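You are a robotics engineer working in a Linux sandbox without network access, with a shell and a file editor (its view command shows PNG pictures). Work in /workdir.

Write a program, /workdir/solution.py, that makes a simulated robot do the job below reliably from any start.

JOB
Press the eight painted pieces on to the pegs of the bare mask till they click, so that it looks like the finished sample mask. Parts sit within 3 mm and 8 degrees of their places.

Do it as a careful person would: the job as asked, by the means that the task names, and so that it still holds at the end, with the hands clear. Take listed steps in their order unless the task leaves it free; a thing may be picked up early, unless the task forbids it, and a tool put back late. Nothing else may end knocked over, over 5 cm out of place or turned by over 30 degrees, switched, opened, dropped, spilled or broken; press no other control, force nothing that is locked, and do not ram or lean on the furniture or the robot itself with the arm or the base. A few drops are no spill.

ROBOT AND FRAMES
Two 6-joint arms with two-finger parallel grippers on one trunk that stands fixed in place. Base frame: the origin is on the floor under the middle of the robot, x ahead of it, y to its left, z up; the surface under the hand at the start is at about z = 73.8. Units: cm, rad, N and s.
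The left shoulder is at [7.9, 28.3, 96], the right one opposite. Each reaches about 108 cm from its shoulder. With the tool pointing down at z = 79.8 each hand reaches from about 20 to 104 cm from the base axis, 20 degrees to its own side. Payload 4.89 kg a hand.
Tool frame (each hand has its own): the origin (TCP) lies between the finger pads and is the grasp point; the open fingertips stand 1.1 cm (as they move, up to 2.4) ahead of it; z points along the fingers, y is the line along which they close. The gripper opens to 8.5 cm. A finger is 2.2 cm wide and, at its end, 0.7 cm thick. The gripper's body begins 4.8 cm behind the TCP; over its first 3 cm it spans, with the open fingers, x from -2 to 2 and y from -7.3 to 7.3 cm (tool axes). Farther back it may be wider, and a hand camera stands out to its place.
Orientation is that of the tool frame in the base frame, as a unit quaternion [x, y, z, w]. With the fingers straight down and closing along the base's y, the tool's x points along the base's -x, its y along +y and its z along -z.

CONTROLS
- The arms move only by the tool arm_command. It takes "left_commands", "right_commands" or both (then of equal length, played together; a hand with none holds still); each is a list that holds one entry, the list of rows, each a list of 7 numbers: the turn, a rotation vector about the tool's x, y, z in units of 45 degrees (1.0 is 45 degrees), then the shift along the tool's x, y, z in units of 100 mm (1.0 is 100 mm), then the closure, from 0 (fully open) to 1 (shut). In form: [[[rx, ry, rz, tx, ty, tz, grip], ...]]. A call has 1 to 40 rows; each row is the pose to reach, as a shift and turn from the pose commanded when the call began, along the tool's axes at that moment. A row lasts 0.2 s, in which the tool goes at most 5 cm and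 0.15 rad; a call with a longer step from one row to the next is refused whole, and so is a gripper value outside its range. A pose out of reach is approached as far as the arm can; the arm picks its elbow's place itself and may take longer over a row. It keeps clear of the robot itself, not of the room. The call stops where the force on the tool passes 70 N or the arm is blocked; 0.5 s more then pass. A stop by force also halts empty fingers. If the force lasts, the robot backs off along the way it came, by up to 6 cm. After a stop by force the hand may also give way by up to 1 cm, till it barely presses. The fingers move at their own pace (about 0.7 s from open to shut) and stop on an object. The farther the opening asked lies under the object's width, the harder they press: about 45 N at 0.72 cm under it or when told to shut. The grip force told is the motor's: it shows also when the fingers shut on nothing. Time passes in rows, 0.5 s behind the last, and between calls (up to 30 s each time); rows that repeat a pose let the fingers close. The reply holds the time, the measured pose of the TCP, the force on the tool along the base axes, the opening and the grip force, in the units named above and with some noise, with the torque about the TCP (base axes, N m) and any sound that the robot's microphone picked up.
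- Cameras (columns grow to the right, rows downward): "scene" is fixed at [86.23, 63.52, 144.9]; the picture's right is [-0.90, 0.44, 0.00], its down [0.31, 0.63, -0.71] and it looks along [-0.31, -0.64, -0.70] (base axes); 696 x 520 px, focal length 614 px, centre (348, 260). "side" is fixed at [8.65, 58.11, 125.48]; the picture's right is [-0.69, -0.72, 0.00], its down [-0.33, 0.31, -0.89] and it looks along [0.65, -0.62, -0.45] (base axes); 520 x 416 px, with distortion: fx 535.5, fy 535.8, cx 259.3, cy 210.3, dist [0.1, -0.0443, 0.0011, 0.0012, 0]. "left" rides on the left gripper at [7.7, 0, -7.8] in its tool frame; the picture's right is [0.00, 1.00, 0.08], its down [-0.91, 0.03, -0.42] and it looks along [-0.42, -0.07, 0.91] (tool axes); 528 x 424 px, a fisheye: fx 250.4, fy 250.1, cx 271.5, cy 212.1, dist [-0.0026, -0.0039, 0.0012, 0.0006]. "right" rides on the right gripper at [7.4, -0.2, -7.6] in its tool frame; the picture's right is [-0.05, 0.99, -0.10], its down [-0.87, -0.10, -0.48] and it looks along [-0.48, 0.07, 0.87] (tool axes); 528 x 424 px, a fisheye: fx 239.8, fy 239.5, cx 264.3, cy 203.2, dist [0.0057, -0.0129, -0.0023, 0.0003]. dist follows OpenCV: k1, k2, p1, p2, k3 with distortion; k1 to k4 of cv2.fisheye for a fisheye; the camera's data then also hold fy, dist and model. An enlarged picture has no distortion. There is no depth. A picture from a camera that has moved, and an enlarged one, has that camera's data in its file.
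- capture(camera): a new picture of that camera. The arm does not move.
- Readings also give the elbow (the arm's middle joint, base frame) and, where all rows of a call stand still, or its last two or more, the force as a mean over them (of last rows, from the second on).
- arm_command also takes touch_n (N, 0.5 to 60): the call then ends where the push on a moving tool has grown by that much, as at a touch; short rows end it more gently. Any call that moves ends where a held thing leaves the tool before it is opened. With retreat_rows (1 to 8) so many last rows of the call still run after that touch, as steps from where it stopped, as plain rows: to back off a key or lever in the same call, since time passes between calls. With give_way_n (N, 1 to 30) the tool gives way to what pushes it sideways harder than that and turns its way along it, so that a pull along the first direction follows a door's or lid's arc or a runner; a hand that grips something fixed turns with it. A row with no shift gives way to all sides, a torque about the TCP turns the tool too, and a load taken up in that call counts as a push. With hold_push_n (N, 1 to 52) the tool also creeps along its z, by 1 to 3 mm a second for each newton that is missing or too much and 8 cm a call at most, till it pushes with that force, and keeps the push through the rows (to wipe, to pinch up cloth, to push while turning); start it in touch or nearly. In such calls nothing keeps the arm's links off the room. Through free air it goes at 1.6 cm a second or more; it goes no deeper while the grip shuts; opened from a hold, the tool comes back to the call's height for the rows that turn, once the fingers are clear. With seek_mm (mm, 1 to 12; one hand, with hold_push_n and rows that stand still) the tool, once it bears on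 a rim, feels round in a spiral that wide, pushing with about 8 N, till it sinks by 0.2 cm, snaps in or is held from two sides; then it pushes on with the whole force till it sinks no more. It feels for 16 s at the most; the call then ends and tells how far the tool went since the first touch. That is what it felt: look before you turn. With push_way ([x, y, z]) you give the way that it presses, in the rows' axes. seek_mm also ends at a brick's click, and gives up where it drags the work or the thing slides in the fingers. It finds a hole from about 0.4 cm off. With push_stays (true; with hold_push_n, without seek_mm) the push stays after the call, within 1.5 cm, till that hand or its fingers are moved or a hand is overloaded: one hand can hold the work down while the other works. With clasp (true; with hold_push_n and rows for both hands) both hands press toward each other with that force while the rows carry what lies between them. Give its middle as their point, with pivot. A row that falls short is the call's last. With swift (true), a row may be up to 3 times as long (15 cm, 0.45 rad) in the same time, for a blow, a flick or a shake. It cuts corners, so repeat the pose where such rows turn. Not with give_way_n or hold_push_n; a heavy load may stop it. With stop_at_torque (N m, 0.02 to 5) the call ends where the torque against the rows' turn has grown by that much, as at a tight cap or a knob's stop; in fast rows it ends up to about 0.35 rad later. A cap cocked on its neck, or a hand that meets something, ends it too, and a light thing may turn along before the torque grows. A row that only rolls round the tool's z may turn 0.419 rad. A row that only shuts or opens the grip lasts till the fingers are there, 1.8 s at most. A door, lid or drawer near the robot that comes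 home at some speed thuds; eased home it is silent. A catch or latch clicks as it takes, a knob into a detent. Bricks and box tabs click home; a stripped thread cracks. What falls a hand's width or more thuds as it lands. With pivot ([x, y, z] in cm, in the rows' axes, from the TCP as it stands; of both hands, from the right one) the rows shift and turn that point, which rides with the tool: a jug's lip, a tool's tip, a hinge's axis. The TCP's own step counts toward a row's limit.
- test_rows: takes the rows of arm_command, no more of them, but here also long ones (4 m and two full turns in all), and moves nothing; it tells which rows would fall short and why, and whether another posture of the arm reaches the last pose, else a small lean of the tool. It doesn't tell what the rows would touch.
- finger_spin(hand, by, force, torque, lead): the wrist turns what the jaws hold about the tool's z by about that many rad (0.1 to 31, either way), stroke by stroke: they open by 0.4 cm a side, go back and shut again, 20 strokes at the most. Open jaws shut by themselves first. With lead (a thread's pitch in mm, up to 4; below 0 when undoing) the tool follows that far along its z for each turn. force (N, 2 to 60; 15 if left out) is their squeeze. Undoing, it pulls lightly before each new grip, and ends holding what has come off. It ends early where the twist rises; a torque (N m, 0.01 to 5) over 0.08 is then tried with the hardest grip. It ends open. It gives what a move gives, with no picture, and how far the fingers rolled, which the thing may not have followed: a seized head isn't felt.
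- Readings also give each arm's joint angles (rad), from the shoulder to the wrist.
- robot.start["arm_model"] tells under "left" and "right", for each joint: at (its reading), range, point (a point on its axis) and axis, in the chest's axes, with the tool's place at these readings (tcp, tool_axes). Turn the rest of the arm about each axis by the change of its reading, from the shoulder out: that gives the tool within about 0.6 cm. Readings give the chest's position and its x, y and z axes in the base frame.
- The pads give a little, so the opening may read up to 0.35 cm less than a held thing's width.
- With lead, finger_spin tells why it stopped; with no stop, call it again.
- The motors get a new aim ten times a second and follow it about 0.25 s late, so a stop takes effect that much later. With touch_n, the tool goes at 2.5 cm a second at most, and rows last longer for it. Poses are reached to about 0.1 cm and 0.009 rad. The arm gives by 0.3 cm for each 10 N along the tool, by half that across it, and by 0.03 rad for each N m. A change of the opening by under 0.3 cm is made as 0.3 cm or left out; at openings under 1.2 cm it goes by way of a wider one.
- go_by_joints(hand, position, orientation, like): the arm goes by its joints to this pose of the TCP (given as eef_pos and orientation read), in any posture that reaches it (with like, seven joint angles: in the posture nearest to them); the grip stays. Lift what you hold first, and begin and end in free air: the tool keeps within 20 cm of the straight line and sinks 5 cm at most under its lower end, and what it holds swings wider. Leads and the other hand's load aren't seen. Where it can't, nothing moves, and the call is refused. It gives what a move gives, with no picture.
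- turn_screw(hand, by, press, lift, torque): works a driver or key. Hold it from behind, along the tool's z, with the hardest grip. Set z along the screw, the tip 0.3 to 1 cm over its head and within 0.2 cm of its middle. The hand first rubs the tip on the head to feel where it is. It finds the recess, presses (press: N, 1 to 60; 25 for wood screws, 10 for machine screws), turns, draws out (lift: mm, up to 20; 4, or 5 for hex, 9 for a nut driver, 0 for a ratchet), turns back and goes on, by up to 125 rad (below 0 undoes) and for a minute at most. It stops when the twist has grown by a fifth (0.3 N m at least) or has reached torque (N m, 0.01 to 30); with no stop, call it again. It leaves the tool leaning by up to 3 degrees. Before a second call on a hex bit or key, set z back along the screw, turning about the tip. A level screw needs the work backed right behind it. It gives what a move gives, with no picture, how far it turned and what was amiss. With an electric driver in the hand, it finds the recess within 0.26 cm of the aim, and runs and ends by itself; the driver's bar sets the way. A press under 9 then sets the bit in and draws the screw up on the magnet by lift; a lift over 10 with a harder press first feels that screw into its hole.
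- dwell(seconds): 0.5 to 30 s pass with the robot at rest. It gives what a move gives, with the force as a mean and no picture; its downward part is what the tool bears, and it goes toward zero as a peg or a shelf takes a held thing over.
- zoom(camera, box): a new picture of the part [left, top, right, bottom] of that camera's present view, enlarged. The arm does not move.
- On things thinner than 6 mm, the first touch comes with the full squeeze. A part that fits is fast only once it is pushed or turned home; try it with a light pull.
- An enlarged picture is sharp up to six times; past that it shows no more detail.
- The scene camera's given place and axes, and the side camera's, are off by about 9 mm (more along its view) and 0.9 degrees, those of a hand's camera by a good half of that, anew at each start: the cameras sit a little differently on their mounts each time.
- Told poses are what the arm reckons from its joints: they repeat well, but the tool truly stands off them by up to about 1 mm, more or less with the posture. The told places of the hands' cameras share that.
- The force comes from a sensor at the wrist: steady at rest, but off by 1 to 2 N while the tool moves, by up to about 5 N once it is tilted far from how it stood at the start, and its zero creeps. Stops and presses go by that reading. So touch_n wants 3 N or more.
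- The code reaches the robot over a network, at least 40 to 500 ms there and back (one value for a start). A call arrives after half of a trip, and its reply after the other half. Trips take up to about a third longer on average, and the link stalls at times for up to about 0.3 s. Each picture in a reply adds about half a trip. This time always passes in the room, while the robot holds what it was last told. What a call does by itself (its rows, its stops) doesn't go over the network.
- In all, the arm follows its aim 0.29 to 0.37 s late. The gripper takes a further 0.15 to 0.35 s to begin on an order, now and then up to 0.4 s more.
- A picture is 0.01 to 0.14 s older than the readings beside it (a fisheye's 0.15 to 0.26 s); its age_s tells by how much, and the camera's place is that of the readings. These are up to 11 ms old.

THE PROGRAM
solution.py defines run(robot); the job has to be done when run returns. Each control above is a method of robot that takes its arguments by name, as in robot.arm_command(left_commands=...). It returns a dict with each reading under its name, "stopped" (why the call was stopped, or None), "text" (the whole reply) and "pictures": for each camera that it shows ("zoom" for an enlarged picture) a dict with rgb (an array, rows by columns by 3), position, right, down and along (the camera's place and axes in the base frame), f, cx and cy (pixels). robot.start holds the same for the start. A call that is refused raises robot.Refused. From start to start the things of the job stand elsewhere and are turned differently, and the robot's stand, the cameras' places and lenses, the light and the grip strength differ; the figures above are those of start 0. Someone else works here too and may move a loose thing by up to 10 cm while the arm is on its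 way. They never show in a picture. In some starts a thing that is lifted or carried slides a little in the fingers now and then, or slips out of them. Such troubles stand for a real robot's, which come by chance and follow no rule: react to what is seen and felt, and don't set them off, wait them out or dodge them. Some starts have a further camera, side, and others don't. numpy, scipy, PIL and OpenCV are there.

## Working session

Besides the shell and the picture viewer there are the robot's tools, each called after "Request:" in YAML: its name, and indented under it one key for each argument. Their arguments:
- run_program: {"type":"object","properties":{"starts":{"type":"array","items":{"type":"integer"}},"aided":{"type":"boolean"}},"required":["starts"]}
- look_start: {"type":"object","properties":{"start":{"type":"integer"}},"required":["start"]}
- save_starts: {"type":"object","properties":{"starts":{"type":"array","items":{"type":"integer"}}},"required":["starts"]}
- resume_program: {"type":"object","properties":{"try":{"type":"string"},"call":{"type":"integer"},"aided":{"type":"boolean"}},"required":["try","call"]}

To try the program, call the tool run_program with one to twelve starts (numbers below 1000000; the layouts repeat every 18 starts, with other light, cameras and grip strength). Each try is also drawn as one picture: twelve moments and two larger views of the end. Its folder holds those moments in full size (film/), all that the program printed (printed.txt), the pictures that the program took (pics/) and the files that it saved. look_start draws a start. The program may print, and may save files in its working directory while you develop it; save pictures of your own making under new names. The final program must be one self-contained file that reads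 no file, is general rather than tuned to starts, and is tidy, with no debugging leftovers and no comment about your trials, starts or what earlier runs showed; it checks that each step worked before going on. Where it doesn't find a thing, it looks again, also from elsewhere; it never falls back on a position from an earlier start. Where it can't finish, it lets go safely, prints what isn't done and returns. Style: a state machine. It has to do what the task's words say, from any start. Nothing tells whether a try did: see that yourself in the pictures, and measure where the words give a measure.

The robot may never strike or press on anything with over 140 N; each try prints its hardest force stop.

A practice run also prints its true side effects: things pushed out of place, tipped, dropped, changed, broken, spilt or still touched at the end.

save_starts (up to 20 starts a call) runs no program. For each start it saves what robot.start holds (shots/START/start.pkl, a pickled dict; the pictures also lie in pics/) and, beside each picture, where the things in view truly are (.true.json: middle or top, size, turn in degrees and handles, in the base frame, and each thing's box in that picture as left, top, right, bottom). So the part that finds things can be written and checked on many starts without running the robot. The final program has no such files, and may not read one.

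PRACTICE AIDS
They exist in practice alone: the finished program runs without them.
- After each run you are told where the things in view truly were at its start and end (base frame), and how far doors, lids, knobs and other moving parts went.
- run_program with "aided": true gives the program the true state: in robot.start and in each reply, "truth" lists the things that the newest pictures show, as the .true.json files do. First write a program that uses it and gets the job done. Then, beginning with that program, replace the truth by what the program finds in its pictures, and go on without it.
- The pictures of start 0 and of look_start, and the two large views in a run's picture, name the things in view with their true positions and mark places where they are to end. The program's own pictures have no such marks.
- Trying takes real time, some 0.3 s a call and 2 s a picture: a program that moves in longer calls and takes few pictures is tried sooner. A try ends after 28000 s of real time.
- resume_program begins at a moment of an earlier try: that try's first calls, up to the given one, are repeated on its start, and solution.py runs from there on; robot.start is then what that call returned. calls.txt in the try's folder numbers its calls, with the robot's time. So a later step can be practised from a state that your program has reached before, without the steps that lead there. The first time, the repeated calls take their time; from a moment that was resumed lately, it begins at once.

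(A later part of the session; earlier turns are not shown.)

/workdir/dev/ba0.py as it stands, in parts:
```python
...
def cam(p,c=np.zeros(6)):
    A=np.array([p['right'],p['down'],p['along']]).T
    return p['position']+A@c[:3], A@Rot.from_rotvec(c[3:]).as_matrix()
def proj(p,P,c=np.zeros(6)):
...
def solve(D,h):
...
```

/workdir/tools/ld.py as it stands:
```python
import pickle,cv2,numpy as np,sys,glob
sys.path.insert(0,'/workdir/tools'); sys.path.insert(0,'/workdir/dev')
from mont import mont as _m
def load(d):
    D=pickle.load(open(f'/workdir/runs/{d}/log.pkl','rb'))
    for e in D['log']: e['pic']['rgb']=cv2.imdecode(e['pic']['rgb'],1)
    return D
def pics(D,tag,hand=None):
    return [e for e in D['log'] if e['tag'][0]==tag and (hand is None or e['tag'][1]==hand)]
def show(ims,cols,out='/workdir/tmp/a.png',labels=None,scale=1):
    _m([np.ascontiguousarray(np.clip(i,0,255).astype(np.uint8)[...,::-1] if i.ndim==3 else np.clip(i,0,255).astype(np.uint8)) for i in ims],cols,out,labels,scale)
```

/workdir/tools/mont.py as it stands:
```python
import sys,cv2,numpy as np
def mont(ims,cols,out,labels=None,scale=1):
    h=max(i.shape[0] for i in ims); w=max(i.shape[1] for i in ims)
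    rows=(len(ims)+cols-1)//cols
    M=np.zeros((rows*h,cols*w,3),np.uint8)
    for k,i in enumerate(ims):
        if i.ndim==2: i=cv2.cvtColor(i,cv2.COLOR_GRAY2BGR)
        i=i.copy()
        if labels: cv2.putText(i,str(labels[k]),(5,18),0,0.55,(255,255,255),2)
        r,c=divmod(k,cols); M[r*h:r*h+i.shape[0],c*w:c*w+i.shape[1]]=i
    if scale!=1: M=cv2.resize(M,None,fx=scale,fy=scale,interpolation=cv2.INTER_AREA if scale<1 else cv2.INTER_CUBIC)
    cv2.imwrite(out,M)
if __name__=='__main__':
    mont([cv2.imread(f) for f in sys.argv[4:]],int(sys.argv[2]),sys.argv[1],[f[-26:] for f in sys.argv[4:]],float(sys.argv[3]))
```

View /workdir/tmp/a.png

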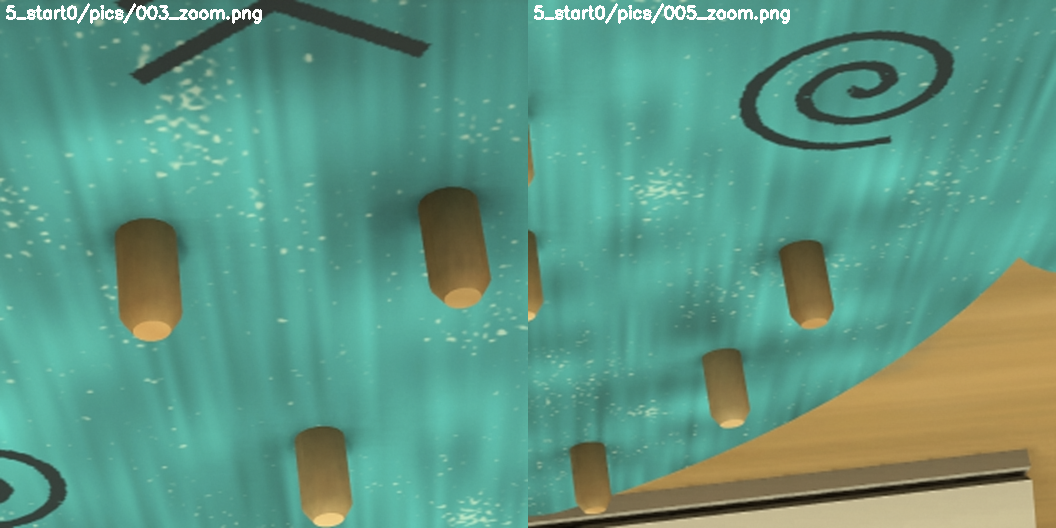

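```bash
mkdir -p /workdir/src; cd /workdir/src; cat > 10_base.py <<'E'
"""Press the eight painted pieces on to the pegs of the bare mask.

Lengths are in cm, angles in rad, forces in N; poses are 4x4 matrices.
"""
from dataclasses import dataclass, field

import cv2
import numpy as np
from scipy import ndimage
from scipy.optimize import least_squares
from scipy.spatial import cKDTree
from scipy.spatial.transform import Rotation

TABLE_GUESS = 73.8
UP = np.array([0.0, 0.0, 1.0])


# ---------------------------------------------------------------- geometry

def rigid(shift=(0, 0, 0), turn=(0, 0, 0)):
    pose = np.eye(4)
    pose[:3, :3] = cv2.Rodrigues(np.array(turn, float))[0]
    pose[:3, 3] = shift
    return pose


def flat(x, y, z=0.0, yaw=0.0):
    return rigid((x, y, z), (0, 0, yaw))


def inverse(pose):
    return np.linalg.inv(pose)


def apply(pose, points):
    return np.asarray(points, float) @ pose[:3, :3].T + pose[:3, 3]


def turn_of(pose):
    return Rotation.from_matrix(pose[:3, :3]).as_rotvec()


def yaw_of(pose):
    return np.arctan2(pose[1, 0], pose[0, 0])


def tilt_of(pose):
    return np.arccos(np.clip(pose[2, 2], -1, 1))


def raised(pose, height):
    return flat(0, 0, height) @ pose


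def norm(vectors):
    return np.linalg.norm(vectors, axis=-1)


def unit(vectors):
    return vectors / (norm(vectors)[..., None] + 1e-12)


def apart(pose, other):
    """Horizontal distance between two poses."""
    return norm(pose[:2, 3] - other[:2, 3])


def at_height(points, z=0.0):
    points = np.asarray(points, float)
    return np.concatenate([points, np.full(points.shape[:-1] + (1,), z)], -1)


def polar(radius, angle):
    return np.stack([radius * np.cos(angle), radius * np.sin(angle)], -1)


def circle(count, radius=1.0):
    return polar(radius, np.arange(count) * 2 * np.pi / count)


def grid(xs, ys):
    return np.stack(np.meshgrid(xs, ys, indexing="ij"), -1)


def span(reach, step):
    count = int(np.ceil(reach / step - 1e-9))
    return np.arange(-count, count + 1) * step


def walk(line, step, closed=False):
    """Evenly spaced points of a polyline and its right-hand normals there."""
    line = np.asarray(line, float)
    if closed:
        line = np.vstack([line, line[:1]])
    run_length = np.r_[0, np.cumsum(norm(np.diff(line, axis=0)))]
    stops = np.linspace(0, run_length[-1], max(2, round(run_length[-1] / step) + 1))
    knots = np.stack([np.interp(stops, run_length, line[:, k]) for k in (0, 1)], -1)
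    middles = (stops[1:] + stops[:-1]) / 2
    points = np.stack([np.interp(middles, run_length, line[:, k]) for k in (0, 1)], -1)
    return points, unit(np.diff(knots, axis=0))[:, ::-1] * (1, -1)
E
cat > 20_shapes.py <<'E'


# ------------------------------------------------------------ the mask kit
# Drawings of the painted faces at nominal size; the kit's true size is measured.

HOLE_RADIUS = 0.33
PEG_PROFILE = np.array([(0.3, 0.0), (0.3, 0.78), (0.18, 1.0)])  # (radius, height)
BRIGHTNESS, WARMTH = 0, 1  # picture channels in which edges are sought


@dataclass
class Edges:
    """Points on edges; the normals point to where the channel is higher."""
    points: np.ndarray
    normals: np.ndarray
    channels: np.ndarray

    @staticmethod
    def planar(points, normals, channel):
        return Edges(at_height(points), at_height(normals), np.full(len(points), channel))

    def __add__(self, other):
        return Edges(np.vstack([self.points, other.points]),
                     np.vstack([self.normals, other.normals]),
                     np.r_[self.channels, other.channels])

    def __getitem__(self, keep):
        return Edges(self.points[keep], self.normals[keep], self.channels[keep])


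class Shape:
    """A flat part. Its origin lies on the painted face, with z out of that face."""

    def __init__(self, name, outline, thickness, holes, strokes, light, period, pen=0.14):
        self.name, self.thickness, self.light, self.period = name, thickness, light, period
        self.outline = np.asarray(outline, float)
        self.holes = np.array(holes, float).reshape(-1, 2)
        self.radius = norm(self.outline).max()
        self.rim, self.rim_normals = walk(self.outline, self.radius / 10, closed=True)
        self.marks = self._marks(strokes, pen)
        paint = np.vstack([walk(stroke, 0.05)[0] for stroke in strokes])
        spots = grid(*[span(self.radius, np.sqrt(self.radius) / 7)] * 2).reshape(-1, 2)
        spots = spots @ flat(0, 0, yaw=0.4)[:2, :2]
        self.body = spots[self.depth(spots) > 0.1]
        self.plain = self.body[(cKDTree(paint).query(self.body)[0] > pen)
                               & (self._off_holes(self.body) > 0.08)]
        self.paint = paint[(self.depth(paint) > 0.08) & (self._off_holes(paint) > 0.08)][::4]
        self.bores = (self.holes[:, None] + circle(8, 0.2)).reshape(-1, 2)

    def depth(self, points):
        """How far the points lie inside the outline (below zero: outside)."""
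        contour = self.outline.astype(np.float32)
        return np.array([cv2.pointPolygonTest(contour, (float(x), float(y)), True)
                         for x, y in points])

    def yaws(self, step):
        return np.arange(0, self.period, step) if self.period else np.zeros(1)

    def _off_holes(self, points):
        return norm(points[:, None] - self.holes).min(1, initial=np.inf) - HOLE_RADIUS

    def _marks(self, strokes, pen):
        """The edges of the painted strokes and of the holes."""
        sign = -1 if self.light else 1
        points, normals = [], []
        for stroke in strokes:
            middle, across = walk(stroke, 0.16)
            for side in (across, -across):
                edge = middle + side * pen / 2
                keep = (self.depth(edge) > 0.1) & (self._off_holes(edge) > 0.1)
                points.append(edge[keep])
                normals.append(sign * side[keep])
            if len(stroke) == 2:
                dense = walk(stroke, 0.005)[0]
                ends = dense[self.depth(dense) > 0][[0, -1]]
                keep = np.repeat(np.flatnonzero((self.depth(ends) > 0.1) | self.light), 2)
                points.append(ends[keep])
                normals.append(sign * unit(ends - ends[::-1])[keep])
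        for hole in self.holes:
            points.append(hole + circle(16, HOLE_RADIUS))
            normals.append(circle(16))
        return Edges.planar(np.vstack(points), np.vstack(normals), BRIGHTNESS)


def stripes(count, reach, low, high):
    return [np.array([(x, low), (x, high)]) for x in np.linspace(-reach, reach, count)]


def rounded(corners):
    return ndimage.gaussian_filter1d(walk(corners, 0.05, closed=True)[0], 3, axis=0, mode="wrap")


def brow_outline():
    x = np.linspace(-4.2, 4.2, 29)
    middle, side = np.c_[x, 0.5 - x ** 2 / 18], 0.8 * unit(np.c_[-x / 9, -np.ones(29)])
    cap = middle[-1] + polar(0.8, np.arctan2(*side[-1, ::-1]) + np.linspace(0, np.pi, 12)[1:-1])
    return np.vstack([middle + side, cap, (middle - side)[::-1], cap[::-1] * (-1, 1)])


def mask_outline():
    y = -12.75 * np.cos(np.linspace(0, np.pi, 400))
    face = 7.355 * (1 - (np.abs(y) / 12.807) ** 2.215) ** 0.834
    lobe = (8.4, 0.5) + circle(200) * (2.02, 3.59)
    lobe = np.roll(lobe, 100, axis=0)
    lobe = lobe[lobe[:, 0] > np.interp(lobe[:, 1], y, face)]
    side = np.c_[face, y]
    half = np.vstack([side[y < lobe[0, 1]], lobe, side[y > lobe[-1, 1]]])
    return np.vstack([half, half[::-1] * (-1, 1)])


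def mask_strokes():
    way = np.linspace(0.1, 1, 150)
    spiral = polar(0.18 + 1.32 * way, np.radians(105) + (way - 1) * 4 * np.pi)
    chevron = np.array([(-1.2, 0.755), (0, 0), (1.2, 0.755)])
    return [spiral + (-4.18, -2.485), spiral + (4.175, -2.485),
            chevron + (0, -10.56), chevron + (0, -11.46)]


RING = polar(1.0, np.linspace(0, 2 * np.pi, 73))
MASK = Shape("mask", mask_outline(), 1.8, [], mask_strokes(), False, 2 * np.pi, pen=0.16)
EYE = Shape("eye", circle(48, 1.6), 1.2, [(0, 0)], [RING * 0.635, RING * 1.275], False, 0)
EAR = Shape("ear", circle(48) * (2.7, 1.1), 1.2, [(-1.3, 0), (1.3, 0)],
            stripes(4, 1.955, -0.885, 0.885), False, np.pi)
MOUTH = Shape("mouth", circle(48) * (2.8, 1.3), 1.2, [(-1.5, 0), (1.5, 0)],
              stripes(9, 2.25, -1.05, 1.05), True, np.pi)
NOSE = Shape("nose", rounded([(-3.3, -1.6), (3.3, -0.8), (3.3, 0.8), (-3.3, 1.6)]), 1.8,
             [(-1.8, 0), (1.8, 0)], stripes(4, 2.38, -1.25, 1.25), False, 2 * np.pi)
BROW = Shape("brow", brow_outline(), 1.2, [(-3, 0), (3, 0)],
             stripes(9, 4.02, -1.03, 1.06), True, 2 * np.pi)
CREST = Shape("crest", rounded([(-2.2, -0.9), (2.2, -0.9), (2.2, 0.1), (0, 2.1), (-2.2, 0.1)]),
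              1.2, [(-0.9, 0), (0.9, 0)], stripes(9, 1.76, -0.61, 1.69), True, 2 * np.pi)
PIECE_SHAPES = (CREST, BROW, NOSE, EYE, MOUTH, EAR)

# Where the pieces belong on the mask: shape, x, y, yaw.
SEATS = ((CREST, 0, 9.3, 0), (BROW, 0, 5.7, 0), (NOSE, 0, -1.2, np.pi / 2),
         (EYE, -3.9, 2.0, 0), (EYE, 3.9, 2.0, 0), (MOUTH, 0, -7.5, 0),
         (EAR, -8.8, 0.5, np.pi / 2), (EAR, 8.8, 0.5, np.pi / 2))


def pegs_of(seats):
    return np.array([apply(flat(x, y, yaw=yaw), at_height(hole))[:2]
                     for shape, x, y, yaw in seats for hole in shape.holes]).reshape(-1, 2)


def peg_edges(pegs, camera):
    """The silhouettes of pegs for a camera whose place is given in the mask's drawing."""
    normals = np.tile(circle(12), (len(pegs), 1))
    feet = np.repeat(pegs, 12, axis=0)
    lean = ((feet - camera[:2]) * normals).sum(1) / camera[2]
    radius, height = PEG_PROFILE[np.argmax(PEG_PROFILE @ [np.ones(len(lean)), lean], axis=0)].T
    return Edges(np.c_[feet + normals * radius[:, None], height], at_height(-normals),
                 np.full(len(feet), WARMTH))


MASK_RIM = Edges.planar(*walk(MASK.outline, 0.4, closed=True), WARMTH)
E
cat > 30_vision.py <<'E'


# ------------------------------------------------------------------ vision

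def fingertip(gap):
    """How far the fingertips stand ahead of the TCP at this opening."""
    return np.interp(gap, (0, 1.7, 3.0, 4.25, 5.9, 7.2, 8.5),
                     (2.42, 2.42, 2.35, 2.22, 1.92, 1.58, 1.1))


def finger_boxes(gap):
    """Boxes (low corner, high corner) round the fingers and their links, in the tool frame."""
    tip, pad = fingertip(gap), gap / 2
    side = [((-1.1, pad, tip - 0.8), (1.1, pad + 0.8, tip)),
            ((-1.1, pad, tip - 3.8), (1.1, pad + 1.3, tip - 0.8)),
            ((-1.9, pad, tip - 5.5), (1.9, pad + 3.6, tip - 3.6)),
            ((-2.0, 0.7, -9.5), (2.0, 7.3, tip - 5.5))]
    return side + [((a[0], -b[1], a[2]), (b[0], -a[1], b[2])) for a, b in side]


PALM_BOX = ((-2.0, -4.0, -12.0), (2.0, 4.0, -4.6))


def sample(image, pixels):
    """Bilinear lookup for a two-dimensional array of (column, row) pairs."""
    return cv2.remap(image, pixels.astype(np.float32), None, cv2.INTER_LINEAR,
                     borderMode=cv2.BORDER_REPLICATE)


class View:
    """A picture from a hand camera, with the state of that hand when it was taken."""

    def __init__(self, picture, arm):
        self.arm, self.tool, self.gap = arm, arm.pose, arm.gap
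        self.rgb = np.asarray(picture["rgb"])
        self.size = np.array(self.rgb.shape[1::-1])
        self.focal = np.array([picture["f"], picture.get("fy", picture["f"])])
        self.centre = np.array([picture["cx"], picture["cy"]]) - 0.5
        self.fisheye = picture["dist"] if picture.get("model") == "fisheye" else None
        axes = np.array([picture["right"], picture["down"], picture["along"]]).T
        self.told = rigid(picture["position"], Rotation.from_matrix(axes).as_rotvec())

    @property
    def pose(self):
        return self.told @ self.arm.camera_fix

    @property
    def origin(self):
        return self.pose[:3, 3]

    def project(self, points):
        local = apply(inverse(self.pose), points)
        if self.fisheye is None:
            return self.centre + self.focal * local[..., :2] / np.maximum(local[..., 2:], 1e-3)
        angle = np.arctan2(norm(local[..., :2]), local[..., 2])
        bent = angle * np.polyval(np.r_[self.fisheye[::-1], 1], np.minimum(angle, 1.4) ** 2)
        return self.centre + self.focal * unit(local[..., :2]) * bent[..., None]

    def shows(self, points, margin=0.08):
        """Which points are in the picture and not hidden by the hand."""
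        pixels = self.project(points)
        seen = ((pixels > 3) & (pixels < self.size - 4)).all(-1)
        if self.fisheye is not None:
            seen &= norm(pixels - self.centre) < 0.47 * self.size[0]
        camera = apply(inverse(self.tool), self.origin)
        pace = 1 / (apply(inverse(self.tool), points[seen]) - camera + 1e-9).T
        hidden = np.zeros(pace.shape[1], bool)
        for low, high in finger_boxes(self.gap) + [PALM_BOX]:
            a = (np.array(low) - margin - camera)[:, None] * pace
            b = (np.array(high) + margin - camera)[:, None] * pace
            enter, leave = np.minimum(a, b).max(0), np.maximum(a, b).min(0)
            hidden |= (enter < leave) & (enter < 1) & (leave > 0)
        seen[seen] = ~hidden
        return seen

    def resolution(self, point):
        """Pixels per cm near a point."""
        return self.focal[0] / norm(point - self.origin)

    def smoothed(self, sigma):
        return cv2.GaussianBlur(self.rgb.astype(np.float32), (0, 0), max(sigma, 0.4))

    def channels(self, sigma):
        red, green, blue = cv2.split(self.smoothed(sigma))
        total = red + green + blue + 15
        return total, (2 * red - green - blue) / total


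def contrast(image, seen, centres, groups):
    """For each centre, the share of the colour variance that the probe groups explain."""
    weighted = np.dstack([image * seen[..., None], (image ** 2).sum(-1) * seen, seen])
    table = weighted.reshape(-1, 5).astype(np.float32)
    stride = np.array([image.shape[1], 1])
    scores = []
    for offsets in zip(*groups):
        sums = np.array([table.take((probes @ stride)[:, None] + centres @ stride, 0,
                                    mode="clip").sum(0) for probes in offsets], float)
        total = sums.sum(0)
        common = (total[:, :3] ** 2).sum(1) / (total[:, 4] + 1e-6)
        between = ((sums[..., :3] ** 2).sum(-1) / (sums[..., 4] + 1e-6)).sum(0) - common
        count = sum(len(probes) for probes in offsets)
        scores.append(between / (total[:, 3] - common + 0.003 * count)
                      * np.minimum(1, total[:, 4] / (0.6 * count)))
    return np.array(scores)


def match(view, shape, scale, guess, reach, yaws, step, painted):
    """Search the plane of `guess` for a shape, by its outline or also by its paint.

    Gives (score, pose) of the best place for each of the yaws.
    """
    camera = apply(inverse(guess), view.origin) / scale
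    wall = camera[:2] * shape.thickness / (abs(camera[2]) + shape.thickness)
    wall *= min(1, 3 / (norm(wall) + 1e-9))
    axis = span(reach + shape.radius + norm(wall) + 0.6 + 2 * step, step)
    points = apply(guess, at_height(grid(axis, axis)) * scale)
    smooth = view.smoothed(0.6 * step * view.resolution(guess[:3, 3]))
    image = np.log(sample(smooth, view.project(points)) + 12)
    image -= (0.3 if painted else 0.6) * image.mean(-1, keepdims=True)
    rim = shape.rim + wall * (shape.rim_normals @ wall > 0)[:, None]
    around = np.vstack([rim + shape.rim_normals * (0.1 + k * step) for k in (1, 2)])
    parts = (shape.plain, shape.paint, shape.bores, around[::2]) if painted else (
        shape.body[::2], around)
    turns = [flat(0, 0, yaw=yaw)[:2, :2].T / step for yaw in yaws]
    groups = [[np.rint(part @ turn).astype(int) for turn in turns] for part in parts]
    shifts = grid(*[span(reach, step)] * 2).reshape(-1, 2)
    scores = contrast(image - image.mean((0, 1)), view.shows(points),
                      np.rint(shifts / step).astype(int) + len(axis) // 2, groups)
    return [(row.max(), guess @ flat(*shifts[row.argmax()] * scale, yaw=yaw))
            for row, yaw in zip(scores, yaws)]


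def peaks(matches, count):
    """The best matches that beat their neighbours in yaw."""
    scores = np.array([score for score, _ in matches])
    tops = np.flatnonzero((scores >= np.roll(scores, 1)) & (scores >= np.roll(scores, -1)))
    return [matches[k] for k in tops[np.argsort(-scores[tops])][:count]]


def find_edges(view, images, edges, pose, scale, reach):
    """Look along each edge's normal. Gives the pixels found, the normals there in
    cm per pixel, and whether a clear edge was there."""
    points = apply(pose, edges.points * scale)
    pixels = view.project(points)
    normals = edges.normals @ pose[:3, :3].T
    along = view.project(points + 0.01 * np.cross(pose[:3, 2], normals)) - pixels
    across = unit(along[:, ::-1] * (1, -1))
    gain = ((view.project(points + 0.01 * normals) - pixels) * across).sum(1) / 0.01
    stride = across * gain[:, None] * reach / 8
    line = pixels[:, None] + stride[:, None] * np.arange(-10, 11)[:, None]
    bright = sample(images[BRIGHTNESS], line)
    profile = np.where(edges.channels[:, None] == WARMTH, sample(images[WARMTH], line),
                       bright / bright.mean(1, keepdims=True))
    slope = ndimage.gaussian_filter1d(profile, 1.0, axis=1, order=1, mode="nearest")
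    best = (slope[:, 2:-2] * (1 - 0.3 * np.linspace(-1, 1, 17) ** 2)).argmax(1) + 2
    before, peak, after = (slope[np.arange(len(best)), best + k] for k in (-1, 0, 1))
    offset = best - 10 + np.clip((after - before) / (4 * peak - 2 * (before + after) + 1e-9), -1, 1)
    clear = (peak * 8 / reach > 1.0) & (peak >= before) & (peak >= after)
    return pixels + stride * offset[:, None], across / (gain[:, None] + 1e-9), clear


# How far a fit may stray from its guess: shift x, y, z and turn about x, y, z.
LYING = (2, 2, 0.1, 0.002, 0.002, 0.5)
HELD = (2, 2, 0.3, 0.03, 0.1, 0.5)
LOOSE = (9, 9, 9, 0.5, 0.5, 0.5)


@dataclass
class Fit:
    pose: np.ndarray
    quality: float  # share of the visible edges that were found where they belong
    edges: Edges = None  # those edges, with their pixels and normals in the picture
    pixels: np.ndarray = None
    normals: np.ndarray = None


def fit(view, edges, scale, guess, slack, reaches=(0.18, 0.12, 0.08)):
    """Adjust a pose till the edges lie on those of the picture."""
    pose, change = guess, np.zeros(6)
    stiffness = np.diag(1 / np.square(slack))
    resolution = view.resolution(guess[:3, 3])
    for reach in reaches:
        reach = max(reach, 2 / resolution)
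        shown = edges[view.shows(apply(pose, edges.points * scale))]
        if len(shown.points) < 25:
            return Fit(guess, 0.0)
        images = view.channels(max(0.7, 0.015 * resolution))
        pixels, normals, clear = find_edges(view, images, shown, pose, scale, reach)

        def misses(x):
            points = apply(guess @ rigid(x[:3], x[3:]), shown.points * scale)
            return ((view.project(points) - pixels) * normals).sum(1)

        miss = misses(change)
        slopes = np.stack([(misses(change + 1e-4 * axis) - miss) / 1e-4 for axis in np.eye(6)], 1)
        for softness in (1, 0.5, 0.3, 0.2, 0.2):
            weight = clear / (1 + (miss / (softness * reach)) ** 2) ** 2 / 0.03 ** 2
            change = change - np.linalg.solve((slopes.T * weight) @ slopes + stiffness,
                                              (slopes.T * weight) @ miss + stiffness @ change)
            miss = misses(change)
        pose = guess @ rigid(change[:3], change[3:])
    good = clear & (np.abs(miss) < 0.02 + 0.8 / resolution)
    return Fit(pose, good.sum() / max(len(good), 70), shown[good], pixels[good], normals[good])


def refine_piece(view, shape, scale, guess, slack, reach=0.4, swing=0.2):
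    """Fit a piece whose pose is known to within `reach` and `swing`."""
    yaws = span(swing, 0.13 / shape.radius) if shape.period else np.zeros(1)
    pose = peaks(match(view, shape, scale, guess, reach, yaws, 0.06, True), 1)[0][1]
    return fit(view, shape.marks, scale, pose, slack[:5] + (slack[5] if shape.period else 1e-4,))


def find_piece(view, shape, scale, guess, reach, slack=LYING):
    """Fit a piece that lies within `reach` of the guess, turned any way."""
    rough = peaks(match(view, shape, scale, guess, reach, shape.yaws(0.175), 0.2, False), 3)
    fits = [refine_piece(view, shape, scale, pose, slack)
            for score, pose in rough if score > max(0.2, 0.7 * rough[0][0])]
    return max(fits, key=lambda found: found.quality, default=Fit(guess, 0.0))


def mask_edges(view, pose, scale, pegs):
    return MASK_RIM + MASK.marks + peg_edges(pegs, apply(inverse(pose), view.origin) / scale)


def find_mask(view, scale, guess, pegs, reach, slack):
    """Fit a mask that lies within `reach` of the guess, turned any way."""
    rough = peaks(match(view, MASK, scale, guess, reach, MASK.yaws(0.1), 0.5, False), 1)[0][1]
    fits = []
    for pose in (rough, rough @ flat(0, 0, yaw=np.pi)):
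        pose = fit(view, MASK_RIM, scale, pose, slack, (2.0, 1.0, 0.5)).pose
        fits.append(fit(view, mask_edges(view, pose, scale, pegs), scale, pose, slack,
                        (0.4, 0.25, 0.12, 0.1)))
    return max(fits, key=lambda found: found.quality)


def calibrate(sightings):
    """From (view, fit) pairs of the resting mask, correct the places of the hand cameras.

    Gives the mask's pose, the kit's scale, the corrections by arm and the largest misfit.
    """
    arms = list(dict.fromkeys(view.arm for view, _ in sightings))
    first = sightings[0][1].pose
    probes = at_height(circle(6) * (8, 10))

    def misses(x):
        out = [x[5:] / np.tile([0.5, 0.5, 1.0, 0.015, 0.015, 0.015], len(arms)) * 0.03]
        truth = apply(flat(*x[:4]), probes * x[4])
        for view, found in sightings:
            fix = x[5 + 6 * arms.index(view.arm):][:6]
            seen = apply(inverse(view.pose) @ found.pose, probes) * x[4]
            out.append((apply(view.told @ rigid(fix[:3], fix[3:]), seen) - truth).ravel())
        return np.concatenate(out)

    solved = least_squares(misses, np.r_[first[:3, 3], yaw_of(first), 1, np.zeros(6 * len(arms))])
    x = solved.x
    fixes = {arm: rigid(*x[5 + 6 * k:][:6].reshape(2, 3)) for k, arm in enumerate(arms)}
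    return flat(*x[:4]), x[4], fixes, np.abs(solved.fun[6 * len(arms):]).max()
E
cat >> ../tools/ld.py <<'E'
import types
def core():
    m=types.ModuleType('core'); sys.modules['core']=m
    src=''.join(open(f).read() for f in sorted(glob.glob('/workdir/src/*.py')))
    open('/workdir/tmp/core.py','w').write(src)
    exec(compile(src,'/workdir/tmp/core.py','exec'),m.__dict__); return m
class FA:
    def __init__(s,n): s.name=n; s.camera_fix=np.eye(4)
def mkview(S,e,arm):
    r=e['read']; h=arm.name
    arm.pose=S.rigid(r[h+'_eef_pos'],S.Rotation.from_quat(r[h+'_orientation']).as_rotvec()); arm.gap=r[h+'_finger_gap']
    return S.View(e['pic'],arm)
np.set_printoptions(precision=3,suppress=True,linewidth=200)
E
cat > ../dev/t_cal.py <<'E'
import sys,time; sys.path.insert(0,'/workdir/tools')
from ld import *
S=core(); out={}
for s in range(9):
    D=load(f'004_start{s}'); m=[t for t in D['T'] if t['name']=='bare mask'][0]
    arms={h:FA(h) for h in('left','right')}; sg=[]; t0=time.time()
    for e in pics(D,'calz'):
        v=mkview(S,e,arms[e['tag'][1]])
        f=S.find_mask(v,1.,S.flat(m['centre'][0]+1,m['centre'][1]-1,75.6),S.pegs_of(S.SEATS),4,(9,9,9,.03,.03,.5)); sg.append((v,f))
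    P,sc,fx,mis=S.calibrate([x for x in sg if x[1].quality>.6])
    print(s,np.round([f.quality for v,f in sg],2),'d',P[:3,3]-[*m['centre'][:2],m['foot_top_z'][0]+1.8*sc],'sc %.4f %.4f mis %.3f t %.1f'%(sc,sc/(m['size'][1]/25.67),mis,time.time()-t0))
    out[s]=(P,sc,{a.name:x for a,x in fx.items()})
pickle.dump(out,open('/workdir/tmp/cal.pkl','wb'))
E
python3 ../dev/t_cal.py
```

```text
0 [0.77 0.71 0.64 0.59 0.79 0.83 0.77 0.74 0.84 0.86] d [ 0.061  0.036 -0.12 ] sc 1.0139 1.0088 mis 0.113 t 1.4
1 [0.86 0.27 0.77 0.75 0.83 0.72 0.59 0.61 0.75 0.56] d [ 0.008 -0.001 -0.159] sc 0.9559 1.0140 mis 0.111 t 1.0
2 [0.79 0.72 0.71 0.75 0.83 0.83 0.79 0.7  0.8  0.87] d [ 0.06  -0.034 -0.072] sc 1.0807 1.0124 mis 0.070 t 1.0
3 [0.79 0.77 0.69 0.68 0.76 0.79 0.68 0.7  0.79 0.76] d [-0.007 -0.069 -0.121] sc 1.0545 1.0101 mis 0.116 t 1.0
4 [0.8  0.77 0.68 0.75 0.83 0.72 0.73 0.58 0.67 0.8 ] d [-0.044 -0.02  -0.099] sc 1.0402 1.0114 mis 0.077 t 1.0
5 [0.84 0.8  0.73 0.75 0.89 0.82 0.76 0.74 0.78 0.87] d [-0.009 -0.008 -0.097] sc 0.9557 1.0137 mis 0.062 t 1.0
6 [0.79 0.57 0.68 0.36 0.67 0.79 0.72 0.05 0.79 0.71] d [-0.017 -0.024 -0.184] sc 0.9316 1.0091 mis 0.090 t 1.0
7 [0.74 0.76 0.59 0.6  0.79 0.81 0.77 0.71 0.8  0.85] d [0.079 0.133 0.01 ] sc 1.0027 1.0134 mis 0.112 t 1.0
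8 [0.79 0.72 0.63 0.8  0.82 0.77 0.74 0.63 0.71 0.74] d [ 0.009 -0.022 -0.184] sc 1.0639 1.0115 mis 0.091 t 1.0
```

```bash
cd /workdir/dev; cat > t_model.py <<'E'
import sys,time; sys.path.insert(0,'/workdir/tools')
from ld import *
S=core(); cal=pickle.load(open('/workdir/tmp/cal.pkl','rb'))
pegs=S.pegs_of(S.SEATS)
names='rim_off rim_z rimdx rimdy s1x s1y s2x s2y chx chy pen markz foot_r sh_r sh_z tip_r tip_z pegdx pegdy'.split()
H=0;g=0; rimres=[]; allr=[]
for s in range(9):
    D=load(f'004_start{s}'); P,sc,fx=cal[s]; arms={h:FA(h) for h in fx}
    for h in fx: arms[h].camera_fix=fx[h]
    for e in pics(D,'calz')+pics(D,'pegs'):
        v=mkview(S,e,arms[e['tag'][1]])
        if v.resolution(P[:3,3])<11: continue
        E=S.mask_edges(v,P,sc,pegs); f=S.fit(v,E,sc,P,S.LOOSE,(.3,.2,.1,.1))
        grp=np.r_[np.zeros(len(S.MASK_RIM.points)),np.ones(len(S.MASK.marks.points)),np.full(168,2)]
        vis=v.shows(S.apply(f.pose,E.points*sc)); idx=np.flatnonzero(vis); E=E[vis]; grp=grp[vis]
        px,nr,cl=S.find_edges(v,v.channels(.7),E,f.pose,sc,.15)
        mf=lambda pts,x=np.zeros(6):((v.project(S.apply(f.pose@S.rigid(x[:3],x[3:]),pts*sc))-px)*nr).sum(1)
        r=mf(E.points); p=E.points; X,Y,Z=np.eye(3); N=E.normals
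        s1=(grp==1)&(p[:,0]<-2);s2=(grp==1)&(p[:,0]>2);ch=(grp==1)&~s1&~s2
        ft=(grp==2)&(p[:,2]==0); tp=(grp==2)&(p[:,2]==S.PEG_PROFILE[2,1]); sh=(grp==2)&~ft&~tp
        ds=[(grp==0,N),(grp==9,Z),(grp==0,X),(grp==0,Y),(s1,X),(s1,Y),(s2,X),(s2,Y),(ch,X),(ch,Y),(grp==1,N),(grp==1,Z),(ft,-N),(sh,-N),(sh,Z),(tp,-N),(tp,Z),(grp==9,X),(grp==9,Y)]
        J=np.stack([(mf(p+1e-4*m[:,None]*d)-r)/1e-4 for m,d in ds],1); Jp=np.stack([(mf(p,1e-4*a)-r)/1e-4 for a in np.eye(6)],1)
        w=np.sqrt(cl/(1+(r/.08)**2)**2)*v.resolution(P[:3,3])/15; J*=w[:,None]; Jp*=w[:,None]
        Q=np.linalg.qr(Jp)[0]; J-=Q@(Q.T@J); H=H+J.T@J; g=g+J.T@(r*w)
        rr=np.full(len(S.MASK_RIM.points),np.nan); rr[idx[(grp==0)&cl]]=r[(grp==0)&cl]; rimres.append(rr)
        allr.append([v.resolution(P[:3,3]),f.quality]+[cl[grp==k].mean() if (grp==k).any() else np.nan for k in range(3)])
d=-np.linalg.solve(H+np.eye(len(names))*.01,g); print(dict(zip(names,d.round(3).tolist())))
print(np.round(-np.nanmedian(rimres,0)*100).astype(int)); print(np.array(allr)[::8])
E
python3 t_model.py
```

```text
{'rim_off': 0.024, 'rim_z': -0.0, 'rimdx': 0.002, 'rimdy': -0.009, 's1x': -0.001, 's1y': -0.004, 's2x': 0.009, 's2y': -0.003, 'chx': 0.007, 'chy': -0.016, 'pen': 0.014, 'markz': 0.026, 'foot_r': -0.01, 'sh_r': 0.0, 'sh_z': 0.078, 'tip_r': 0.031, 'tip_z': 0.021, 'pegdx': -0.0, 'pegdy': -0.0}
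[ 0  0  0  1  1  0  0  0  0  0  0  0  1  2  1  2  2  2  1  0  1  1  1  1  0  0  0  1  2  3  6 10  8  4  1  1  0  0  0  1  0  0  1  1  1  0  0  0  0  0  0  0  0  0 -1 -1 -2 -2 -2 -1 -2 -1  6  5  3  2
  2  1  1  0  1  0  0  0  0 -1  0  0  0  1  1  0  0  0  0  1  0  0  0 -1 -1 -2 -3 -3  0 -1  0 -1  0 -1  0 -1  1  1  0  1 -1  0 -1 -1  0  0  0  1  1  2  0  0  0 -1  0  4  6 11 -1 -1 -2 -1 -2 -2 -3 -2
  0  0  2  1  0  0 -1 -1  0  1  2  1  2  1  0  0 -1  0  0  1  4 -2 12  9  5  2  1  2  1  2  1  0  1  1  1  1  0  1  1  2  1  1  2  1  1  1  0  0  0  0  0  1  1  0 -2]
[[12.998  0.753  0.727  0.883  0.565]
 [50.109  0.92     nan  0.979  0.978]
 [56.073  0.921    nan  0.985  1.   ]
 [44.73   0.919    nan  0.977  1.   ]
 [11.124  0.754  0.695  0.88   0.488]
 [12.103  0.683  0.658  0.792  0.411]
 [12.203  0.745  0.749  0.901  0.482]
 [48.459  0.927    nan  0.991  0.978]
 [54.941  0.935    nan  0.983  0.983]
 [11.697  0.707  0.738  0.904  0.321]
 [11.877  0.811  0.834  0.783  0.75 ]]
```

```bash
cd /workdir/src; sed -i 's/(0.3, 0.78)/(0.3, 0.8)/' 20_shapes.py; cat > 40_arm.py <<'E'


# -------------------------------------------------------------------- arms

FULL_GAP = 8.5
POINT_DOWN = rigid(turn=(0, np.pi, 0))


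class Arm:
    """One arm: its readings, its reach, its moves and its camera."""

    def __init__(self, robot, name):
        self.robot, self.name, self.reply = robot, name, robot.start
        self.side = 1 if name == "left" else -1
        self.opening = FULL_GAP
        self.camera_fix = np.eye(4)
        self.picture = robot.start["pictures"].get(name) or robot.capture(
            camera=name)["pictures"][name]
        self.mount = inverse(self.pose) @ View(self.picture, self).told
        model = robot.start["arm_model"][name]
        point, axis = np.array(model["point"]), np.array(model["axis"])
        self.base = point[0] + robot.start["chest position"]
        self.upper_arm = norm(np.cross(point[3] - point[1], axis[1]))
        self.forearm = norm(np.cross(point[4] - point[3], axis[1]))
        self.sideways = abs((point[5] - point[0]) @ axis[1])
        self.wrist = abs((point[6] - point[5]) @ axis[5])
        self.hand = abs((model["tcp"] - point[5]) @ axis[6])
        self.roll_limit = model["range"][6][1]

    def reading(self, what):
        return np.array(self.reply[f"{self.name}_{what}"], float)

    @property
    def pose(self):
        return rigid(self.reading("eef_pos"),
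                     Rotation.from_quat(self.reading("orientation")).as_rotvec())

    @property
    def gap(self):
        return float(self.reading("finger_gap"))

    @property
    def camera(self):
        """The camera's place in the tool frame."""
        return (self.mount @ self.camera_fix)[:3, 3]

    def _wrist(self, places, pointing):
        """The wrist's centre, the axis of the elbow and that of the wrist's middle joint."""
        centre = places - self.hand * pointing
        out = centre - self.base
        heading = np.arctan2(out[..., 1], out[..., 0]) + self.side * np.arcsin(
            np.minimum(1, self.sideways / norm(out[..., :2])))
        hinge = at_height(polar(1.0, heading + np.pi / 2))
        return centre, hinge, unit(np.cross(pointing, hinge))

    def joints(self, poses):
        """For tool poses: the wrist's three joints, the arm's unused length and the roll."""
        pointing, across = poses[..., :3, 2], poses[..., :3, 0]
        third, hinge, link = self._wrist(poses[..., :3, 3], pointing)
        second = third - self.wrist * link
        first = second + self.side * self.sideways * hinge
        spare = self.upper_arm + self.forearm - norm(first - self.base)
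        roll = np.arctan2((np.cross(across, link) * pointing).sum(-1), -(link * across).sum(-1))
        return (first, second, third), spare, roll

    def reaches(self, poses, spare_length=0.7, spare_roll=0.1):
        _, spare, roll = self.joints(poses)
        return (spare > spare_length) & (spare < 58) & (np.abs(roll) < self.roll_limit - spare_roll)

    def between(self, start, goal, step=4.0, swing=0.12):
        """Poses on the straight way to the goal, rolling the way that the wrist allows."""
        ends = np.array([start, goal])
        rolls = self.joints(ends)[2]
        angle = max(norm(turn_of(inverse(start) @ goal)), abs(rolls[1] - rolls[0]))
        count = int(max(norm(goal[:3, 3] - start[:3, 3]) / step, angle / swing)) + 1
        while True:
            share = np.linspace(0, 1, count + 1)
            mix = np.c_[1 - share, share]
            places, pointing, roll = mix @ ends[:, :3, 3], unit(mix @ ends[:, :3, 2]), mix @ rolls
            link = self._wrist(places, pointing)[2]
            across = np.cross(link, pointing) * np.sin(roll)[:, None] - link * np.cos(roll)[:, None]
            poses = np.tile(np.eye(4), (count + 1, 1, 1))
            poses[:, :3] = np.stack([across, np.cross(pointing, across), pointing, places], -1)
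            steps = Rotation.from_matrix((inverse(poses[:-1]) @ poses[1:])[:, :3, :3])
            if steps.magnitude().max() < 1.15 * swing or count > 400:
                return poses[1:]
            count += 1 + count // 8

    def follow(self, poses, settle=0, **options):
        """Go through the poses. Gives why the move was stopped, or None."""
        poses, closure = list(poses) + [poses[-1]] * settle, 1 - self.opening / FULL_GAP
        start = self.pose
        while poses:
            rows = []
            for pose in poses[:40]:
                move = inverse(start) @ pose
                if rows and norm(turn_of(move)) > 2.8:
                    break
                rows.append(np.r_[turn_of(move) / (np.pi / 4), move[:3, 3] / 10, closure].tolist())
            self.reply = self.robot.arm_command(**{f"{self.name}_commands": [rows]}, **options)
            if self.reply["stopped"]:
                return self.reply["stopped"]
            start, poses = poses[len(rows) - 1], poses[len(rows):]
        return None

    def move(self, goal, step=4.0, settle=0, **options):
        return self.follow(self.between(self.pose, goal, step), settle, **options)

    def set_gap(self, gap):
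        self.opening = float(np.clip(gap, 0, FULL_GAP))
        self.follow([self.pose])

    def rest(self, seconds=0.5):
        self.reply = self.robot.dwell(seconds=seconds)

    def capture(self):
        return View(self.robot.capture(camera=self.name)["pictures"][self.name], self)

    def zoom(self, points):
        """An enlarged picture that just holds the points."""
        lens = View(self.picture, self)
        lens.told = self.pose @ self.mount
        local = apply(inverse(lens.pose), points)
        slopes = np.clip(local[:, :2] / np.maximum(local[:, 2:], 1), -1.1, 1.1)
        corners = at_height(grid(*np.array([slopes.min(0), slopes.max(0)]).T), 1.0)
        pixels = lens.project(apply(lens.pose, corners))
        low = np.array([pixels[0, :, 0].max(), pixels[:, 0, 1].max()])
        high = np.array([pixels[1, :, 0].min(), pixels[:, 1, 1].min()])
        half = np.clip((high - low) / 2 + 2, lens.size[0] / 12, lens.size / 2)
        middle = np.clip((low + high) / 2, half, lens.size - half)
        box = np.rint(np.r_[middle - half, middle + half]).astype(int).tolist()
        return View(self.robot.zoom(camera=self.name, box=box)["pictures"]["zoom"], self)

    def zoom_on(self, pose, radius):
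        return self.zoom(apply(pose, at_height(circle(12, radius))))

    def looking_at(self, point, distance, roll=0.0, lean=(0.0, 0.0), aside=0.0):
        """A tool pose whose camera sees the point from that far. The tool leans (sideways,
        outward) against the way from the shoulder; `aside` puts the point off the middle."""
        out = point - self.base
        pose = (flat(0, 0, yaw=np.arctan2(out[1], out[0])) @ rigid(turn=(lean[0], -lean[1], 0))
                @ flat(0, 0, yaw=roll) @ POINT_DOWN)
        sight = distance * unit(np.array([-0.1, aside, 1.0]))
        return rigid(point) @ pose @ rigid(-self.camera - sight)
E
cat > ../dev/hook.py <<'E'


import pickle as _pk, time as _tm, traceback as _tb
_LOG = []; _F = open('dbg.txt', 'w'); np.set_printoptions(precision=3, suppress=True, linewidth=200)
def dbg(*a):
    _F.write(' '.join(str(round(float(x), 3)) if isinstance(x, (float, np.floating)) else str(x) for x in a) + '\n'); _F.flush()
def pstr(T): return f"{T[:3,3]} {np.degrees(turn_of(T)).round(1)}"
class _Rob:
    def __init__(s, r): s._r = r; s.start = r.start; s.Refused = r.Refused; s.n = 0; s.last = r.start; s._note('start', r.start); s.truth = {}
    def _note(s, tag, r):
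        for c, p in r.get('pictures', {}).items():
            p = dict(p); p['rgb'] = cv2.imencode('.png', p['rgb'])[1]
            _LOG.append(dict(tag=tag, n=s.n, cam=c, pic=p, read={k: v for k, v in s.last.items() if k not in ('pictures', 'text', 'truth')}, truth=r.get('truth')))
    def __getattr__(s, k):
        def call(**kw):
            r = getattr(s._r, k)(**kw); s.n += 1
            if k in ('capture', 'zoom'):
                s._note((k, kw['camera']), r); dbg(f'   #{s.n} {k} {kw} pic{len(_LOG)-1}'); s.truth = r.get('truth', s.truth)
            elif 'time_s' in r:
                s.last = r; h = s.h = 'left' if 'left_commands' in kw else 'right' if 'right_commands' in kw else getattr(s, 'h', 'left')
                extra = [l for l in r['text'].split('\n') if not l.startswith(('left_', 'right_', 'time_s', 'chest', 'left joints', 'right joints'))]
                dbg(f'   #{s.n} {k[:5]} {h} t={r["time_s"]}', r[h + '_eef_pos'], 'F', r[h + '_contact_force'], 'T', r[h + '_ft_torque'], 'gap', r[h + '_finger_gap'], r[h + '_gripper_force'], {a: b for a, b in kw.items() if 'commands' not in a} or '', ' | '.join(extra).replace('the force on the tool changed by as much as was asked; the commanded pose now lies on the row\'s line, as far along as the tool got', 'TOUCH'))
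            return r
        return call
_run = run
def run(robot):
    t = _tm.process_time()
    try: _run(_Rob(robot))
    except Exception: dbg(_tb.format_exc()); print(_tb.format_exc()[-600:])
    dbg('cpu', _tm.process_time() - t)
    _pk.dump(dict(log=_LOG, extra=globals().get('_EXTRA')), open('log.pkl', 'wb'))
E
cat > ../dev/exp1.py <<'E'

def run(robot):
    arms={h:Arm(robot,h) for h in('left','right')}
    T=robot.start['truth']; T=T['things'] if isinstance(T,dict) else T
    m=[t for t in T if t['name']=='bare mask'][0]; C=np.array([*m['centre'][:2],75.6])
    arms['left'].move(flat(40,48,110)@POINT_DOWN)
    a=arms['right']; sg=[]; pegs=pegs_of(SEATS)
    for d,roll,lean,aside in ((34,0,(0,.25),0),(25,0,(0,.25),.4),(25,0,(0,.25),-.4),(25,1.3,(.3,.2),0),(25,-1.3,(-.3,.2),0),(23,0,(0,.55),0)):
        a.move(a.looking_at(C,d,roll,lean,aside),settle=3); v=a.zoom_on(flat(*C),14)
        f=find_mask(v,1.,flat(*C),pegs,4,(9,9,9,.03,.03,.5)); sg.append((v,f)); dbg('q',f.quality,v.resolution(C))
    P,s,fx,mis=calibrate(sg); a.camera_fix=fx[a]; dbg(pstr(P),s,m,mis)
    table=P[2,3]-1.8*s; left=list(SEATS)
    for shape,seat,ang,gy,w in((EYE,4,0,0,3.2),(MOUTH,5,0,0,2.6),(CREST,0,np.pi/2,-.3,4.4),(EAR,7,0,0,2.2)):
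        t=[t for t in T if t['name']=='mask '+shape.name and t['centre'][1]<0][0]
        g=flat(*t['centre'][:2],table+shape.thickness*s)
        a.opening=w*s+1.6
        a.move(a.looking_at(g[:3,3],22),settle=2); f=find_piece(a.zoom_on(g,5),shape,s,g,1.5); dbg(shape.name,pstr(f.pose),f.quality,t['centre'],t['yaw'])
        _,x,y,yaw=SEATS[seat]; rel=flat(x*s,y*s,shape.thickness*s,yaw)
        Gs=[flat(0,gy*s,-shape.thickness*s+.25+fingertip(w*s),ang+k)@POINT_DOWN for k in(0,np.pi)]
        G=min(Gs,key=lambda G:max(abs(a.joints(f.pose@G)[2]),abs(a.joints(P@rel@G)[2])))
        a.move(raised(f.pose@G,4),settle=2); f=refine_piece(a.zoom_on(f.pose,shape.radius+1),shape,s,f.pose,LYING); dbg('near',pstr(f.pose),f.quality)
        a.move(f.pose@G,1.,settle=1); a.set_gap(0); held=inverse(a.pose)@f.pose
        a.move(raised(a.pose,6),1.5); a.move(raised(P@rel@G,4.2),3); a.move(raised(P@rel@G,2),1,settle=3)
        v=a.capture(); fm=fit(v,mask_edges(v,P,s,pegs_of(left)),s,P,LYING,(.4,.2,.1)); dbg('mask wide',pstr(inverse(P)@fm.pose),fm.quality)
        v=a.zoom_on(raised(P@rel,.5),5.5); fm=fit(v,mask_edges(v,P,s,pegs_of(left)),s,fm.pose,LYING); dbg('mask zoom',pstr(inverse(P)@fm.pose),fm.quality)
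        fp=refine_piece(v,shape,s,a.pose@held,HELD); dbg('held',pstr(inverse(a.pose@held)@fp.pose),fp.quality)
        held=inverse(a.pose)@fp.pose; goal=fm.pose@rel@inverse(held); dbg('goal',goal[:3,3])
        a.move(raised(goal,1.2),.3,settle=2); dbg('err',pstr(inverse(goal@held)@a.pose@held))
        for k in range(16):
            a.follow([raised(a.pose,-.15)],settle=2)
            if a.reading('contact_force')[2]>48 or 'click' in a.reply['text']: break
        a.follow([raised(a.pose,-.15)],settle=2)
        v=a.zoom_on(P@rel,5.5);fp=refine_piece(v,shape,s,a.pose@held,HELD); dbg('held',pstr(inverse(a.pose@held)@fp.pose),fp.quality)
        a.follow([raised(a.pose,.03*a.reading('contact_force')[2])],settle=2)
        a.set_gap(w*s+.6); a.move(raised(a.pose,5),1.5,settle=2); left.remove(SEATS[seat])
        v=a.zoom_on(P@rel,6);fm=fit(v,mask_edges(v,P,s,pegs_of(left)),s,fm.pose,LYING); fp=refine_piece(v,shape,s,P@rel,HELD); dbg('seated',pstr(inverse(fm.pose@rel)@fp.pose),fp.quality)
        dbg([ (t['name'],t['centre'],t['foot_top_z']) for t in robot.truth if 'mask' in t['name']]); P=fm.pose
E
cd ..; cat src/*.py dev/exp1.py dev/hook.py > solution.py
```

```text
(no output)
```

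Request:
run_program:
  starts: [0]
  aided: true

```text
start 0: the program ran to its end; ended at 216 s after 150 calls; force stops 0; side effects: none; picture: runs/006_start0/film.png
truly, at the start (base frame, cm): bare mask middle [72.0, -5.9, 75.2], turned -89.0 degrees; mask nose middle [77.4, 10.9, 74.7], turned -161.0 degrees; mask eye middle [73.5, 24.2, 74.4], turned 135.0 degrees; mask eye middle [65.9, -37.7, 74.4], turned -101.0 degrees; mask brow middle [86.0, 20.7, 74.4], turned 125.0 degrees; mask mouth middle [70.3, -27.4, 74.4], turned 128.0 degrees; mask ear middle [62.1, 32.4, 74.4], turned 125.0 degrees; mask ear middle [74.4, -22.9, 74.4], turned 118.0 degrees; mask crest middle [52.9, -23.0, 74.4], turned 125.0 degrees; ink cube middle [48.7, 56.5, 74.7], turned -129.0 degrees; washi tape middle [67.4, 57.9, 74.7], turned -45.0 degrees; green tag middle [61.8, -50.7, 75.7], turned 9.0 degrees; red tag middle [75.5, -48.7, 75.7], turned 9.0 degrees; drying board middle [69.3, -54.0, 74.7], turned -81.0 degrees; sample mask middle [99.5, -8.1, 88.1], turned -91.0 degrees
truly, at the end (base frame, cm): bare mask middle [72.1, -5.9, 75.2], turned -89.0 degrees; mask nose middle [77.4, 10.9, 74.7], turned -161.0 degrees; mask eye middle [73.5, 24.2, 74.4], turned 135.0 degrees; mask eye middle [74.1, -9.8, 76.2], turned 166.0 degrees; mask brow middle [86.0, 20.7, 74.4], turned 125.0 degrees; mask mouth middle [64.6, -6.0, 76.2], turned -89.0 degrees; mask ear middle [62.1, 32.4, 74.4], turned 125.0 degrees; mask ear middle [72.7, -14.7, 76.1], turned 91.0 degrees; mask crest middle [82.0, -5.7, 76.2], turned -89.0 degrees; sample mask middle [99.5, -8.1, 88.1], turned -91.0 degrees; red tag middle [75.5, -48.7, 75.7], turned 9.0 degrees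; ink cube middle [48.7, 56.5, 74.7], turned -129.0 degrees; green tag middle [61.8, -50.7, 75.7], turned 9.0 degrees; drying board middle [69.3, -54.0, 74.7], turned -81.0 degrees; blue tag middle [76.8, -57.3, 75.7], turned -171.0 degrees
```

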